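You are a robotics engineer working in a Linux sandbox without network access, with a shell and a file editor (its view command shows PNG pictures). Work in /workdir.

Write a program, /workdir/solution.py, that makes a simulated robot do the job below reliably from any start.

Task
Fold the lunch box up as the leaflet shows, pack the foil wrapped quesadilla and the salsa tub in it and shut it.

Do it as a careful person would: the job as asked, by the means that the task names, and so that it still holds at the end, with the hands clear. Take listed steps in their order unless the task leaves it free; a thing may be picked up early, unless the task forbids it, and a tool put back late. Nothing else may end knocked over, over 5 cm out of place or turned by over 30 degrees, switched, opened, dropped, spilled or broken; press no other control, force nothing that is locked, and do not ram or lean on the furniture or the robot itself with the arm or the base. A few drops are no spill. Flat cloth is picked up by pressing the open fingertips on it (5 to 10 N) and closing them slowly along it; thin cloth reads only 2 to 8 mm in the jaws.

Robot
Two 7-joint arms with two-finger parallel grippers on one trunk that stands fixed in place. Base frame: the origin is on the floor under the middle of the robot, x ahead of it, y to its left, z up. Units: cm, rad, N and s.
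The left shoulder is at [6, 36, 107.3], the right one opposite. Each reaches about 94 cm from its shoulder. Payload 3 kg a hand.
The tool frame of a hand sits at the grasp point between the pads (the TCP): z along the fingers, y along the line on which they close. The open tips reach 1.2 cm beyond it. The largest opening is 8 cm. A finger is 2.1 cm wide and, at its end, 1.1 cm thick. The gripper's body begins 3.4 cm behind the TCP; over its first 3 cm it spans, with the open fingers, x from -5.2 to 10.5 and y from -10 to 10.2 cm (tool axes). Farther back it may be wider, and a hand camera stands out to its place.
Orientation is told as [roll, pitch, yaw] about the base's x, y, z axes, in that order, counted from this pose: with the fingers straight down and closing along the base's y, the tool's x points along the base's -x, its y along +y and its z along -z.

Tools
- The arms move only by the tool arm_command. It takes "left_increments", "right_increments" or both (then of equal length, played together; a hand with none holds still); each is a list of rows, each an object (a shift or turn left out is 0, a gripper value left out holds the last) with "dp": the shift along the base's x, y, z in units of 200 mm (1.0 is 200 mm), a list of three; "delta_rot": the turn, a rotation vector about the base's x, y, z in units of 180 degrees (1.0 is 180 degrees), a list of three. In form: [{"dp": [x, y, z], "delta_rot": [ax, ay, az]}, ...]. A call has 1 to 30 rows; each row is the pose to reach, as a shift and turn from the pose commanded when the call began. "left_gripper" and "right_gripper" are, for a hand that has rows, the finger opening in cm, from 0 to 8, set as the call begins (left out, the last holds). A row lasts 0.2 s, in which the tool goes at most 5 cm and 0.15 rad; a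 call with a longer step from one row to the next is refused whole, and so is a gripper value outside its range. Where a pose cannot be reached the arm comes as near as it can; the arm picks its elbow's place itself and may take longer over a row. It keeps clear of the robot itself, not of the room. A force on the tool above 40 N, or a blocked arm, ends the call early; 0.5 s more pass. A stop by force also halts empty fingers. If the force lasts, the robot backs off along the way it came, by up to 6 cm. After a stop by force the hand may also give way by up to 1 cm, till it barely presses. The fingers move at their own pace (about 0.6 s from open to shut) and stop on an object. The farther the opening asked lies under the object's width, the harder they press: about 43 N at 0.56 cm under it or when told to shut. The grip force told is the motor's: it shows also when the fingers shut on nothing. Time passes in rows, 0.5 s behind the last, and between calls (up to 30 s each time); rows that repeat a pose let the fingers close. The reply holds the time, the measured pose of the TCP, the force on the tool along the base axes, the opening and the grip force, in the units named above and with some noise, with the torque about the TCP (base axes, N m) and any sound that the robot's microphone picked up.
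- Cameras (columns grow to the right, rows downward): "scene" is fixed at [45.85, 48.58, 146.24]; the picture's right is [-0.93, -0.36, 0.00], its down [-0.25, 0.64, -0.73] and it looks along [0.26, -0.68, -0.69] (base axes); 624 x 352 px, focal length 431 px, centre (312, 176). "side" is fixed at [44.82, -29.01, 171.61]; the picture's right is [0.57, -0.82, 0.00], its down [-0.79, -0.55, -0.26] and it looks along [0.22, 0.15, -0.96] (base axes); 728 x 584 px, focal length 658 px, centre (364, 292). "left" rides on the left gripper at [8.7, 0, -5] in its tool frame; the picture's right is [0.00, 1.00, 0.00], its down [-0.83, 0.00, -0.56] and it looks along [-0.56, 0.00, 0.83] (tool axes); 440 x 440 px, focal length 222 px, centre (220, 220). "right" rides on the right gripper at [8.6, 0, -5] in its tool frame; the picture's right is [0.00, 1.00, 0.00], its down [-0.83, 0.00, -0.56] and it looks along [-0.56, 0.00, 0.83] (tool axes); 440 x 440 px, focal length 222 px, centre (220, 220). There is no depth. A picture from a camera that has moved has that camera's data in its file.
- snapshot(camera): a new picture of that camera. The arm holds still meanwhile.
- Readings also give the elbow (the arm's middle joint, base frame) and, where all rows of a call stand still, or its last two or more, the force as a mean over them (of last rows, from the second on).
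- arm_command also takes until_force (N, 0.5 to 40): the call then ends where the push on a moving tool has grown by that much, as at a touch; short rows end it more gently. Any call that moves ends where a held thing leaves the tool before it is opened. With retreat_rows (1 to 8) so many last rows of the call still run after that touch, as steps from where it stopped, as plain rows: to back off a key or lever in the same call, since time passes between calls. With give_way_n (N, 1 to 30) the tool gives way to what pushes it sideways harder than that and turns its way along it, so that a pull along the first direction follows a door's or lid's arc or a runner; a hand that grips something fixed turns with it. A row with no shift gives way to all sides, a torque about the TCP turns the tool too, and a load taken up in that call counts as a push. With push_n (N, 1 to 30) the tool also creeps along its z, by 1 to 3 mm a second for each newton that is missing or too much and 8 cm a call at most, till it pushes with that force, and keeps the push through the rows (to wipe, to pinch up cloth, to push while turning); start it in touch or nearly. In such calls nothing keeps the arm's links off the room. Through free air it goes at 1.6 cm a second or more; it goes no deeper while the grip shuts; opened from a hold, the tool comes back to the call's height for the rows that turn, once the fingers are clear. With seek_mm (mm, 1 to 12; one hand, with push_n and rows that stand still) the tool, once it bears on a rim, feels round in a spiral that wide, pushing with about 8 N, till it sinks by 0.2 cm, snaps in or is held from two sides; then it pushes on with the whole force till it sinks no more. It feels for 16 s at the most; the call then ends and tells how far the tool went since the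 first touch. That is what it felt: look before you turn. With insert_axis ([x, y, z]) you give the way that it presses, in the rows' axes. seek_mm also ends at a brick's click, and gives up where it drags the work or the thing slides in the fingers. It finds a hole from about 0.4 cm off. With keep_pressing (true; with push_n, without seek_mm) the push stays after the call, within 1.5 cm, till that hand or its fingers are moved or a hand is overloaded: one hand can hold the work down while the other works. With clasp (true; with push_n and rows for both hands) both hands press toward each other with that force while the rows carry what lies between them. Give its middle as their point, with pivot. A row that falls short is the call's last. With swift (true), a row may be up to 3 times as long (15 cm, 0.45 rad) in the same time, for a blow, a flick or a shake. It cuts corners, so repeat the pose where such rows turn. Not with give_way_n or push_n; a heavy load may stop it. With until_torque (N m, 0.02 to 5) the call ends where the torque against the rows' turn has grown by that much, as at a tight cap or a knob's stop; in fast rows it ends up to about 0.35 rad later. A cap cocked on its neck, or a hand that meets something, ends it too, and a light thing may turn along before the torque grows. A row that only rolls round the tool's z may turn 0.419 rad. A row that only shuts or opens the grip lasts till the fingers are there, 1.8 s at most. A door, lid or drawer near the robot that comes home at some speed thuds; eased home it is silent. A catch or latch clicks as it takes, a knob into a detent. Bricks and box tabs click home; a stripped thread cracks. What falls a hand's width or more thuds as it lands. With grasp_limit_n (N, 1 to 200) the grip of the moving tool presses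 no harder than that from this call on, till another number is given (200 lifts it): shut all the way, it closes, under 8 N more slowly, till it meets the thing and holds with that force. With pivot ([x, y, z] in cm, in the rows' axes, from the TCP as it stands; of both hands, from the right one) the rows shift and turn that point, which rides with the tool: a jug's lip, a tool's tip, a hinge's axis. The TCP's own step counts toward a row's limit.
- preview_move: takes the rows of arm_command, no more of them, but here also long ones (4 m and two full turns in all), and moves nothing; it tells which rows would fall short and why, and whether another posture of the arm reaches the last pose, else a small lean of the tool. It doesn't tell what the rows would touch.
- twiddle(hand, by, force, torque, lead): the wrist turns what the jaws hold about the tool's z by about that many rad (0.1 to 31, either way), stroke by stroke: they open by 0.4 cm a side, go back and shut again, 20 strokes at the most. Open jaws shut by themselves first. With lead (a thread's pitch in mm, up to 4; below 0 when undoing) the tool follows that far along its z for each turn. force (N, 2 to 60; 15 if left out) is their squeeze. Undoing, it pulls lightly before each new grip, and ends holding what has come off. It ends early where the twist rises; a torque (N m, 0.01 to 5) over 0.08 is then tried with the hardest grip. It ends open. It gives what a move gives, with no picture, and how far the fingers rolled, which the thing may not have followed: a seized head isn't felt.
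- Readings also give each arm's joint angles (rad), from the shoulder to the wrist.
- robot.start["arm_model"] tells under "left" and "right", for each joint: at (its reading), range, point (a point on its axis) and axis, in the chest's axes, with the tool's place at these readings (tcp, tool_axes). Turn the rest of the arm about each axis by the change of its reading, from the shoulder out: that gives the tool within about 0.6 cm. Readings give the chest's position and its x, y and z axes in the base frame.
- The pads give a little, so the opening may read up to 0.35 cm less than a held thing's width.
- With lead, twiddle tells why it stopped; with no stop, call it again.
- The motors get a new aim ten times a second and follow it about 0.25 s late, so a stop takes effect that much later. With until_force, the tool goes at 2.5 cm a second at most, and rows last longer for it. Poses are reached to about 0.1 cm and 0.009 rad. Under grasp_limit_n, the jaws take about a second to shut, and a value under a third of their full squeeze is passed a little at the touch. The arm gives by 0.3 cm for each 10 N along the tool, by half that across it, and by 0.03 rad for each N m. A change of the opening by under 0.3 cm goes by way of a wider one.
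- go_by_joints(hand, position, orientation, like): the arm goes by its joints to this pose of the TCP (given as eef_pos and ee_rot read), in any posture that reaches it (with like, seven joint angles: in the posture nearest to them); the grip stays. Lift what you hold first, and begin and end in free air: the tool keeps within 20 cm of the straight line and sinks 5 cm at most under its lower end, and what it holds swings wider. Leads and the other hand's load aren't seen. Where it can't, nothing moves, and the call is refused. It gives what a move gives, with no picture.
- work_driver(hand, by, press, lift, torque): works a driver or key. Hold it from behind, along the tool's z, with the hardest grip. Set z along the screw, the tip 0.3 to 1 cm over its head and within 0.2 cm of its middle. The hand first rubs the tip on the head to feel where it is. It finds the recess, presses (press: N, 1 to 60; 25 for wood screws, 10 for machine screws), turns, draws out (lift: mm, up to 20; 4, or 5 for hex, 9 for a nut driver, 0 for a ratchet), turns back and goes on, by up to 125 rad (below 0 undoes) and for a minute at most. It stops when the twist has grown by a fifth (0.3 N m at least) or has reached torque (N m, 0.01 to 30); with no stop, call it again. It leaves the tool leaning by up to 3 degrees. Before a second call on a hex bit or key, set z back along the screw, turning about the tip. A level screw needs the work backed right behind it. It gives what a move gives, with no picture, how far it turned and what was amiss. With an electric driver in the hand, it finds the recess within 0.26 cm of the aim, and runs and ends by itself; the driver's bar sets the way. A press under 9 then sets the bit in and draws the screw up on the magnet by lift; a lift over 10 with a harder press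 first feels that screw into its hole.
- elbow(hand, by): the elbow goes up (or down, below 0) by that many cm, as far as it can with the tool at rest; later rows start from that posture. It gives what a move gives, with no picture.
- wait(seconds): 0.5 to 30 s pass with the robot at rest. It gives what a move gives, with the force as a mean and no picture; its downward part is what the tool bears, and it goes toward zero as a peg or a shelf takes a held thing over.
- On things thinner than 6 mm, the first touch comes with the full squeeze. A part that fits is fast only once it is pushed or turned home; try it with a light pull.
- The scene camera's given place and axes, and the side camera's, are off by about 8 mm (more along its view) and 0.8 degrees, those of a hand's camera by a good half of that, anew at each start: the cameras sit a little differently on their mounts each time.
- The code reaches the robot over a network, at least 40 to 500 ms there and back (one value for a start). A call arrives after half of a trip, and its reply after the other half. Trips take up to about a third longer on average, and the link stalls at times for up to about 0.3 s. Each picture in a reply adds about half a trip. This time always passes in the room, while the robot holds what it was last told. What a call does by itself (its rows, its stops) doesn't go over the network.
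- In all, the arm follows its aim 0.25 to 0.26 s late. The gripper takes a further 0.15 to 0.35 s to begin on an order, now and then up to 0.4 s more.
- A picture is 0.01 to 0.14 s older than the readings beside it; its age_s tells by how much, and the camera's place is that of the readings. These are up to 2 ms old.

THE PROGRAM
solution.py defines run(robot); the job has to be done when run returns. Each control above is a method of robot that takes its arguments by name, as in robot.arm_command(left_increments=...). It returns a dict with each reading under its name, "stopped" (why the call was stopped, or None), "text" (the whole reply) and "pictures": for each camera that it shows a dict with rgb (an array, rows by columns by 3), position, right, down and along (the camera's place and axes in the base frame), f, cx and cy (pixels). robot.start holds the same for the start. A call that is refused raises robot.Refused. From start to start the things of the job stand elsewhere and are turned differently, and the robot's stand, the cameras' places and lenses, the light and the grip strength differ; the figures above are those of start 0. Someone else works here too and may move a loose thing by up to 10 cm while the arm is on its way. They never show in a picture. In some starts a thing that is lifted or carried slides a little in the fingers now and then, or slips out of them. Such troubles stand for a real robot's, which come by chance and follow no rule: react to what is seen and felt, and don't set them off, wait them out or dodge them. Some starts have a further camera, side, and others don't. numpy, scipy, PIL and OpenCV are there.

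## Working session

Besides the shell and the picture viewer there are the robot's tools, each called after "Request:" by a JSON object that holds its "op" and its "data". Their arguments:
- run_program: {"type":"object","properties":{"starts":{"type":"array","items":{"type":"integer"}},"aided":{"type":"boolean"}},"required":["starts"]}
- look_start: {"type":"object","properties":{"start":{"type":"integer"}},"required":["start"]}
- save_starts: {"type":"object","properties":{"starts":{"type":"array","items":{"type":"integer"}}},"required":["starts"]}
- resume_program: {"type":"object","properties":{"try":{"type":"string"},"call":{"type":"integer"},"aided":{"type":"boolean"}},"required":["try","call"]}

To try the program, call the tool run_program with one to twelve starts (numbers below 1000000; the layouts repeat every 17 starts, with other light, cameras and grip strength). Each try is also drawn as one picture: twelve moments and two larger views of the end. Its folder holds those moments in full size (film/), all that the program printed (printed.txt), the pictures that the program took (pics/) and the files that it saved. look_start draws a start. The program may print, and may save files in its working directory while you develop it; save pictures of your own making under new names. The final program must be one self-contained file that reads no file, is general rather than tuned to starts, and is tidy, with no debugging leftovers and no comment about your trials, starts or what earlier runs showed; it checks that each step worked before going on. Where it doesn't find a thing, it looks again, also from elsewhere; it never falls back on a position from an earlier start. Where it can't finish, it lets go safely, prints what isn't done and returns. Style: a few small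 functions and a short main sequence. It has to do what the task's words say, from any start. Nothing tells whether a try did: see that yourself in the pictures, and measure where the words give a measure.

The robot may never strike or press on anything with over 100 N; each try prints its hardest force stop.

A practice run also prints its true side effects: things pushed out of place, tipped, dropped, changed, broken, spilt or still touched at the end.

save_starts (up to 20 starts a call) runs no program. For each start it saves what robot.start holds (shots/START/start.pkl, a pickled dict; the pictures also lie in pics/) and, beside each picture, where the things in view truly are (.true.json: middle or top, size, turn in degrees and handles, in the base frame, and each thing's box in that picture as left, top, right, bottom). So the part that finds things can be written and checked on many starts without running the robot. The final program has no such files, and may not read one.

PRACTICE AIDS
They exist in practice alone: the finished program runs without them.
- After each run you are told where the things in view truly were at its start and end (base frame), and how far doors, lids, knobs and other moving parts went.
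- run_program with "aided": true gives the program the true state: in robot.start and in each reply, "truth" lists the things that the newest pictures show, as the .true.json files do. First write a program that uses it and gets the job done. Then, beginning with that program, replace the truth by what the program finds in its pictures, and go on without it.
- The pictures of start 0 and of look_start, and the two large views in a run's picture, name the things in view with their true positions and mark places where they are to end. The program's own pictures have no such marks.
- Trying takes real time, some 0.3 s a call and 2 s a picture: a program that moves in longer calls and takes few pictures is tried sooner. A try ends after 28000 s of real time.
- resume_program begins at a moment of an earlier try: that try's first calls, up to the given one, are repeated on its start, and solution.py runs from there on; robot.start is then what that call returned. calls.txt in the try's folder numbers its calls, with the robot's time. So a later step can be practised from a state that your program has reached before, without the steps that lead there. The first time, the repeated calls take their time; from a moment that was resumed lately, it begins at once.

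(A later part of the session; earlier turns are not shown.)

```bash
cd /workdir; ls; ls dev; ls runs | tail -20
```

```text
__pycache__
dev
lg.sh
mk.sh
pics
runs
shots
solution.py
start0
common.py
drag.py
e1.py
e10.py
e11.py
e12.py
e13.py
e14.py
e15.py
e16.py
e17.py
e18.py
e19.py
e2.py
e3.py
e4.py
e5.py
e6.py
e7.py
e8.py
e9.py
handview.py
kin.py
lib.py
mock.py
model.py
outline.py
q.py
s1.py
s2.py
s3.py
s4.py
s5.py
t1.py
t10.py
t11.py
t12.py
t13.py
t2.py
t3.py
t4.py
t5.py
t6.py
t7.py
t8.py
t9.py
050_start14
051_start14
052_start14
053_start14
054_start14
055_start14
056_start14
057_start14
058_start14
059_start14
060_start14
061_start14
062_start14
063_start14
064_start14
065_start14
066_start14
067_start14
068_start14
069_start14
```

```bash
cd /workdir; cat dev/lib.py
```

```text
import numpy as np, cv2, pickle
from scipy.spatial.transform import Rotation as Rot
from scipy.optimize import least_squares
np.set_printoptions(precision=2, suppress=True, linewidth=200)
LOG = open('log.txt', 'w')
def say(*a): print(*a, file=LOG, flush=True)
DOWN = np.diag([-1., 1., -1.])
def rot(axis, deg):
    a = np.asarray(axis, float); return Rot.from_rotvec(a/np.linalg.norm(a)*np.radians(deg)).as_matrix()
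X, Y, Z = np.eye(3)
class Halt(Exception): pass
class Rig:
    def __init__(s, robot):
        s.robot = robot; s.r = robot.start; s.cmd = {}; s.n = 0; s.truth = {}
        for h in ('left', 'right'): s.cmd[h] = s.meas(h)
        s.note(s.r)
    def note(s, r):
        t = r.get('truth')
        if t:
            if isinstance(t, dict): t = t.get('things', t)
            for x in t: s.truth[x['name']] = x
            s.fresh = {x['name'] for x in t}
    def meas(s, h):
        return np.array(s.r[h+'_eef_pos'], float), Rot.from_euler('xyz', s.r[h+'_ee_rot']).as_matrix() @ DOWN
    def force(s, h): return np.array(s.r[h+'_contact_force'])
    def rows(s, paths, step=4.5, turn=0.14):
        hands = list(paths); n = max(len(p) for p in paths.values())
        cur = {h: s.cmd[h] for h in hands}; out = {h: [] for h in hands}
        for i in range(n):
            nxt = {h: paths[h][min(i, len(paths[h])-1)] for h in hands}
            rv = {h: Rot.from_matrix(nxt[h][1] @ cur[h][1].T).as_rotvec() for h in hands}
            k = int(np.ceil(max(1, *[max(np.linalg.norm(nxt[h][0]-cur[h][0])/step, np.linalg.norm(rv[h])/turn) for h in hands])))
            for j in range(1, k+1):
                for h in hands:
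                    out[h].append((cur[h][0]+(nxt[h][0]-cur[h][0])*j/k, Rot.from_rotvec(rv[h]*j/k).as_matrix() @ cur[h][1]))
            cur = nxt
        return out
    def move(s, left=None, right=None, step=4.5, turn=0.14, grip=None, soft=False, **kw):
        paths = {h: ([p] if isinstance(p, tuple) else p) for h, p in (('left', left), ('right', right)) if p is not None}
        rows = s.rows(paths, step, turn); n = len(next(iter(rows.values())))
        for i in range(0, n, 30):
            a = dict(kw)
            for h in rows:
                p0, R0 = s.cmd[h]
                a[h+'_increments'] = [dict(dp=((p-p0)/20).tolist(), delta_rot=(Rot.from_matrix(R @ R0.T).as_rotvec()/np.pi).tolist()) for p, R in rows[h][i:i+30]]
                if grip is not None and i == 0:
                    g = grip.get(h) if isinstance(grip, dict) else grip
                    if g is not None: a[h+'_gripper'] = g
            s.r = s.robot.arm_command(**a); s.n += 1; s.note(s.r)
            for h in rows: s.cmd[h] = rows[h][i:i+30][-1]
            extra = [l for l in s.r['text'].split('\n') if ':' not in l[:22] and not l.startswith(('left_', 'right_', 'stops so far')) and 'joints allow' not in l and l]
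            if extra and not s.r['stopped']: say('   NOTE', ' '.join(extra)[:400])
            for h in ('left', 'right'):
                off = np.linalg.norm(s.meas(h)[0]-s.cmd[h][0])
                if s.r['stopped'] or (h in rows and ('push_n' in kw or 'give_way_n' in kw or extra)):
                    if h in rows and extra and not s.r['stopped']: say('   short by', s.meas(h)[0]-s.cmd[h][0], 'q', np.array(s.r[h+'_joint angles']))
                    s.cmd[h] = s.meas(h)
            bad = any('out of reach' in l for l in extra) or s.r['stopped']
            if s.r['stopped']: say('   STOP', s.r['stopped'][:160])
            if bad and not soft: s.log('HALT'); raise Halt
            if bad: return False
        return True
    def log(s, tag='', hands='lr', B=None):
        o = f'[{s.n}] {tag}:'
        f = lambda v, n=2: ' '.join(f'{x:.{n}f}' for x in v)
        for h in ('left', 'right'):
            if h[0] not in hands: continue
            p, R = s.meas(h); F = s.force(h); d = p-s.cmd[h][0]
            if not hasattr(s, 'last'): s.last = {}
            if h in s.last and np.linalg.norm(p-s.last[h]) < .05 and np.linalg.norm(F) < 2: continue
            s.last[h] = p
            e = np.degrees(np.linalg.norm(Rot.from_matrix(R @ s.cmd[h][1].T).as_rotvec()))
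            if B: p, F, d = B.local(p), B.R.T @ F, B.R.T @ d
            o += f' {h[0]}[{f(p)}] F[{f(F,1)}] g{s.r[h+"_finger_gap"]:.2f}' + (f' e[{f(d)}] {e:.1f}d' if np.linalg.norm(d) > .15 or e > 1 else '')
        for h in ('left', 'right'):
            q = s.r[h+'_joint angles']
            if abs(q[4]) > 2.4 or q[5] < -.4: o += f' q{h[0]}[{f(q,1)}]'
        say(o + s.astr())
    def astr(s):
        if not s.truth: return ''
        ab = lambda n: ''.join(w[0] for w in n[10:].split()).upper() if n != 'lunch box lid' else 'LID'
        b = s.truth['lunch box']
        return ' | ' + ' '.join(f"{ab(n)}={t['now']:.0f}{'' if n in s.fresh else '?'}" for n, t in sorted(s.truth.items()) if 'now' in t and abs(t['now']) > 1.5) + f" @{b['centre'][0]},{b['centre'][1]},{b['yaw']:.0f}" + (f" tilt{b['tilt']}" if b['tilt'] else '')
    def snap(s, cam, name=None):
        r = s.robot.snapshot(camera=cam); s.n += 1; s.note(r); p = r['pictures'][cam]
        if name: pickle.dump(p, open(name+'.pkl', 'wb'))
        return p
class Box:
    def __init__(s, c, yaw, z=74.0, k=1):
        s.o = np.array([c[0], c[1], z]); s.R = rot(Z, yaw) @ np.diag([k, 1, 1]); s.yaw = yaw; s.k = k
    def side(s, k): return Box(s.o, s.yaw, s.o[2], k)
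    def moved(s, u, v): return Box(s.o+s.R @ [u, v, 0], s.yaw, s.o[2], s.k)
    def pose(s, p, R, tip=(0, 0, 1.2)):
        Rw = s.R @ R
        return s.o + s.R @ np.asarray(p, float) - Rw @ np.asarray(tip, float), Rw @ np.diag([1, s.k, 1])
    def local(s, p): return s.R.T @ (np.asarray(p) - s.o)
def hand(cam, lean=0., roll=0.):
    """box-frame orientation; cam: azimuth (deg) of the camera side; lean>0: wrist leans away from the camera side"""
    return rot(Z, cam+180) @ rot(Y, lean) @ rot(X, roll) @ DOWN
def truebox(g):
    t = g.truth['lunch box']; return Box(t['centre'], t['yaw'])
def hold(g, h, n=4, **kw): return g.move(**{h: [g.cmd[h]]*n}, **kw)
def shift(g, h, d, **kw): return g.move(**{h: (g.cmd[h][0]+np.asarray(d, float), g.cmd[h][1])}, **kw)

def sind(a): return np.sin(np.radians(a))
def cosd(a): return np.cos(np.radians(a))
class Crease:
    """2-D frame across a crease: s outward along the table, w up."""
    def __init__(s, B, at, out, cam):
        s.B = B; s.at = np.array([at[0], at[1], 0.]); s.e = np.array([out[0], out[1], 0.]); s.R0 = hand(cam)
        s.k = np.sign(s.R0[:, 1] @ s.e)
    def pose(s, x, w, tilt, side=0., depth=1.2):
        """the tool point (side outward, depth along the fingers) at (x, w); tilt>0: wrist leans inward"""
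        return s.B.pose(s.at+s.e*x+Z*w, rot(np.cross(s.e, Z), tilt) @ s.R0, (0, s.k*side, depth))
DN = [0, 0, -1]
def info(g, h, C):
    p, R = g.meas(h); e = C.B.R @ C.e
    say('     tilt %.2f' % np.degrees(np.arcsin(R[:, 2] @ e)), 'torque %.2f' % (np.array(g.r[h+'_wrist_torque']) @ np.cross(e, Z)), 'gf', g.r[h+'_grasp_force'], 't', g.r['time_s'])
def lowest(R, gap=0.):
    """how far the fingertips reach below the TCP"""
    return -1.2*R[2, 2]+0.9*abs(R[2, 0])+(gap/2+1.1)*abs(R[2, 1])
def stand(B, u, v, w, R, gap=0.):
    """pose with the middle of the tips over (u, v) and their lowest point at w"""
    p, Rw = B.pose((u, v, 0), R); p[2] = B.o[2]+w+lowest(Rw, gap); return p, Rw
def sync(g, h): g.cmd[h] = g.meas(h)
def exact(g, h, pose, tol=0.07, **kw):
    g.move(**{h: pose}, **kw); pose = pose[-1] if isinstance(pose, list) else pose
    if np.linalg.norm(g.meas(h)[0]-pose[0]) > tol: sync(g, h); g.move(**{h: pose})
def nudge(g, h, d, n=3):
    p, R = g.cmd[h]; return g.move(**{h: [(p+d, R)]*n})
def press(g, h, P=20, above=0.5):
    """from just above the card: down, then as deep as gives P, with no push sideways"""
    shift(g, h, -Z*(above+P/50), step=0.2)
    for i in range(3):
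        e = g.force(h)-Z*P
        if np.abs(e).max() < 2.2: break
        nudge(g, h, np.clip(e/[50, 50, 32], -.4, .4))
def pad_on(g, h, C, r, tilt=-4):
    """the outer pad down on the table and against the edge"""
    w = 0.03-1.1*sind(tilt)
    exact(g, h, [C.pose(r+0.7, 3, tilt, 4), C.pose(r+0.7, w+0.2, tilt, 4)], grip=8)
    exact(g, h, [C.pose(r+0.6, w, tilt, 4), C.pose(r-0.4, w, tilt, 4)], step=0.3)
def pad_bear(g, h, C, N=5):
    e = C.B.R @ C.e
    for i in range(4):
        F = g.force(h) @ e if i else 0
        if F > N-1.5: return True
        nudge(g, h, -e*(N-F)/25, 4)
    return False
def arc(g, h, C, r, angles, bow=0.35, roll=lambda a: 0):
    """carry the pad's edge on a circle about the crease, from where it bears"""
    p, R = g.cmd[h]; e = C.B.R @ C.e; T = np.array([0, C.k*4, 1.2]); q = p+R @ T; path = []
    for a in angles:
        rr = r-bow*min(1, a/12); R1 = rot(np.cross(e, Z), roll(a)) @ R
        path.append((q+e*(rr*cosd(a)-r)+Z*rr*sind(a)-R1 @ (T-[0, 0, np.clip((a-20)/30, 0, 1)]), R1))
    return path
def preview(g, **paths):
    a = {}
    for h, rows in paths.items():
        p0, R0 = g.cmd[h]
        a[h+'_increments'] = [dict(dp=((p-p0)/20).tolist(), delta_rot=(Rot.from_matrix(R @ R0.T).as_rotvec()/np.pi).tolist()) for p, R in rows]
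    return g.robot.preview_move(**a)['text']
def feasible(g, L, Rr):
    """each hand comes in from its own side"""
    t = preview(g, left=[(L[0]+[0, 20, 8], L[1]), (L[0]+[0, 20, 8], L[1]), L], right=[(Rr[0]+[0, -10, 8], Rr[1]), Rr, Rr])
    return t

def chain(g, h, q):
    """tool place, tool axes, Jacobian and elbow for these joint angles"""
    m = g.robot.start['arm_model'][h]; R = np.eye(3); t = np.array(g.robot.start['chest position'], float); A = []; P = []
    for a, p, d in zip(np.array(m['axis']), np.array(m['point']), q-m['at']):
        A.append(R @ a); P.append(R @ p+t); r = rot(a, np.degrees(d)); t = t+R @ (p-r @ p); R = R @ r
    tcp = R @ m['tcp']+t; A = np.array(A)
    return tcp, R @ np.array(m['tool_axes']).T, np.c_[np.cross(A, tcp-P), 20*A].T, P[3]
def posture(g, h, pose, inward=0.):
    """joint angles for a pose with the elbow up, or that many cm toward the other arm"""
    p, R = pose; k = 1 if h == 'left' else -1; lo, hi = np.array(g.robot.start['arm_model'][h]['range']).T
    az = np.arctan2(p[1]-36*k, p[0]-6); q7 = (k*(np.arctan2(R[1, 0], R[0, 0])-az)+np.pi+3.93) % (2*np.pi)-3.93
    q0 = np.array([-k*az, .3, 0, 2.2, 0, .6, q7]); side = k*np.array([np.sin(az), -np.cos(az), 0])
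    def cost(q):
        tcp, axes, _, elbow = chain(g, h, q)
        return np.r_[tcp-p, 20*Rot.from_matrix(axes @ R.T).as_rotvec(), .2*((elbow-[6, 36*k, 0]) @ side-inward), .05*(q-q0)]
    return least_squares(cost, np.clip(q0, lo+.1, hi-.1), bounds=(lo+.05, hi-.05), xtol=1e-4, ftol=1e-4).x
def joints_to(g, h, pose, inward=0.):
    like = posture(g, h, pose, inward)
    g.r = g.robot.go_by_joints(hand=h, position=pose[0].tolist(), orientation=Rot.from_matrix(pose[1] @ DOWN).as_euler('xyz').tolist(), like=like.tolist())
    g.n += 1; g.note(g.r); sync(g, h)
    if g.r['stopped'] or np.abs(like-g.r[h+'_joint angles']).max() > .2: say('   J', h, np.array(g.r[h+'_joint angles']), 'like', like, g.r['stopped'])
def margin(g, h, pose, d):
    """how far this pose can be shifted along d before the robot objects"""
    rows = [(pose[0]+np.asarray(d, float)*k, pose[1]) for k in range(0, 12)]
    t = preview(g, **{h: rows}); i = t.find('row'); say('   margin', t[i:i+130].replace('\n', ' ') if 'short' in t else 'all ok')
def fly(g, h, pose, inward=0., up=12, grip=None):
    """up, by joints to above the pose, and down to it"""
    top = pose[0][2]+up; p, R = g.cmd[h]
    if p[2] < top-.5: g.move(**{h: (np.r_[p[:2], top], R)})
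    joints_to(g, h, (np.r_[pose[0][:2], top], pose[1]), inward)
    if up or grip is not None: g.move(**{h: pose}, grip=grip)
```

```bash
cd /workdir; cat dev/s5.py; cat dev/e18.py; cat dev/e19.py
```

```text
def flap_face(B, a, r=9., v=-3.): return np.array([8.33+r*cosd(a)+.15*sind(a), v, .15+r*sind(a)-.15*cosd(a)]), np.array([sind(a), 0, -cosd(a)])
def flap_over(g, h, B, top=108):
    at = lambda a: against(B, *flap_face(B, a), H0)
    g.move(**{h: [at(a) for a in range(72, top+1, 6)]}, step=1.5); g.log('flap top', B=B)
    p, R = flap_edge(B, 42, 2, out=1.5)
    g.move(**{h: [at(a) for a in range(100, 69, -10)]+[flap_edge(B, a, 2) for a in (60, 50)]+[(p, R), (p-R[:, 2]*7, R)]}, step=2); g.log('flap free', B=B)
def clamp(B, u, v, z, G=6.2):
    H = hand(180, 75); return B.pose((u, v, z), H, (-1.05, np.sign(H[1, 1])*G/2, 1.2))
def clamp_walls(g, h, B, inward):
    fly(g, h, clamp(B, 14, 11, 7.5), inward, 4, 6.2)
    g.move(**{h: [clamp(B, 8, 11, 5.9), clamp(B, 8, 6.2, 5.9)]}, step=1.5); g.log('forward', B=B)
    exact(g, h, clamp(B, 7.5, 5.45, 4.9), step=.6); g.log('above', B=B)
    g.move(**{h: [g.cmd[h]]*8}, push_n=15, insert_axis=DN, keep_pressing=True); g.log('pressed', B=B)
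def flap_up(g, h, B, inward):
    H = lambda a: hand(270, 0, np.interp(a, (35, 70), (32, 20)))
    edge = lambda a, out=0: B.pose(np.array([8.33+10.75*cosd(a)+out, -1.5, .15+10.75*sind(a)-2]), H(a), (0, 1.9*np.sign(-H(a)[0, 1]), 1.2))
    fly(g, h, edge(32, 2), inward, 6, 0)
    g.move(**{h: [edge(a) for a in range(32, 73, 8)]+[against(B, *flap_face(B, a, v=-1.5), H(a)) for a in (80, 88)]}, step=1.5); g.log('flap 88', B=B)
def finger_on(B, q, n, H, gap, at=0., reach=1.5):
    """the inner finger bears on the plane through q from the n side; at: how far from its tip it is level with q"""
    k = -np.sign(H[0, 1]); P = lambda y, d: np.array([0, k*(gap/2+y*(1.1+.41*d)), 1.2-d]); T = P(1, at) if at else P(.5, 0)
    V = (np.array([P(0, 0), P(1, 0), P(1, at or reach)])-T) @ H.T
    return B.pose(q+n*(-V @ n).max(), H, T)
def roll_path(B, G=5., v=-1.):
    up = [finger_on(B, *flap_face(B, a, 10.75, v), hand(270, 0, np.interp(a, (30, 88), (25, 20))), G, 1.6) for a in (*range(30, 86, 8), 90)]
    def over(b):
        w = min(.75*b, 70); c = np.array([8.33-.7*sind(w), v, 5.24+.7*cosd(w)]); n = np.array([cosd(b), 0, sind(b)])
        return finger_on(B, c+np.interp(b, (90, 145), (3.5, 3.4))*np.array([-sind(b), 0, cosd(b)])+.15*n, n, hand(270, 0, np.interp(b, (40, 100), (20, 2))), G)
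    return up, over
def roll_over(g, h, B, inward):
    up, over = roll_path(B); p, R = up[0]
    fly(g, h, (p+B.R @ [1.5, 0, 0], R), inward, 6, 5)
    g.move(**{h: up}, step=1.5); g.log('flap 90', B=B)
    for top in (50, 90, 120, 140):
        g.move(**{h: [over(b) for b in range({50: 10, 90: 60, 120: 100, 140: 130}[top], top+1, 10)]}, step=1); g.log(f'b {top}', B=B)
    at = lambda u, z: B.pose((u, -1, z), hand(270, 0, 1))
    g.move(**{h: at(8, 1.9)}, step=.5); g.log('centred', B=B)
    for gap in (3.8, 2.8, 2, 1.4):
        g.move(**{h: [at(8, 1.9)]*2}, grip=gap); g.log(f'gap {gap}', B=B); say([l for l in g.r['text'].split('\n') if 'ound' in l or 'lick' in l])
    g.move(**{h: [at(8, 1.9)]*3}, grip=0); g.log('shut', B=B); say(g.r['text'][-400:])
    g.move(**{h: [at(8, 1.9)]*3}, grip=3); g.log('open', B=B)
def run(robot):
    g = Rig(robot)
    try:
        g.log('start'); B = truebox(g); roll_over(g, 'right', B, 2)
    except Halt: say([l for l in g.r['text'].split('\n') if 'lean' in l])
def snd(g):
    s = [l for l in g.r['text'].split('\n') if 'ound' in l or 'lick' in l]
    say('    gf', g.r['right_grasp_force'], s or '')
def run(robot):
    g = Rig(robot)
    try:
        g.log('start'); B = truebox(g)
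        g.move(right=[g.cmd['right']]*2, grip=4); sync(g, 'right'); sync(g, 'left')
        g.move(left=[g.cmd['left']]*3, grip=5.8, push_n=15, insert_axis=DN, keep_pressing=True); g.log('closer', B=B); snd(g)
        g.move(right=B.pose((8, -1, 1.1), hand(270, 0, 0)), step=.3); g.log('low', B=B)
        for i in range(3):
            shift(g, 'right', -Z*.35, step=.1); g.log('down', 'r', B=B); snd(g)
        for gap in (3, 2.4, 2, 1.6, 1.25, .9, 0, 1.1, 3):
            g.move(right=[g.cmd['right']]*3, grip=gap); g.log(f'gap {gap}', 'r', B=B); snd(g)
        shift(g, 'right', Z*2); g.log('up', B=B); snd(g); g.snap('right')
    except Halt: say([l for l in g.r['text'].split('\n') if 'lean' in l])
```

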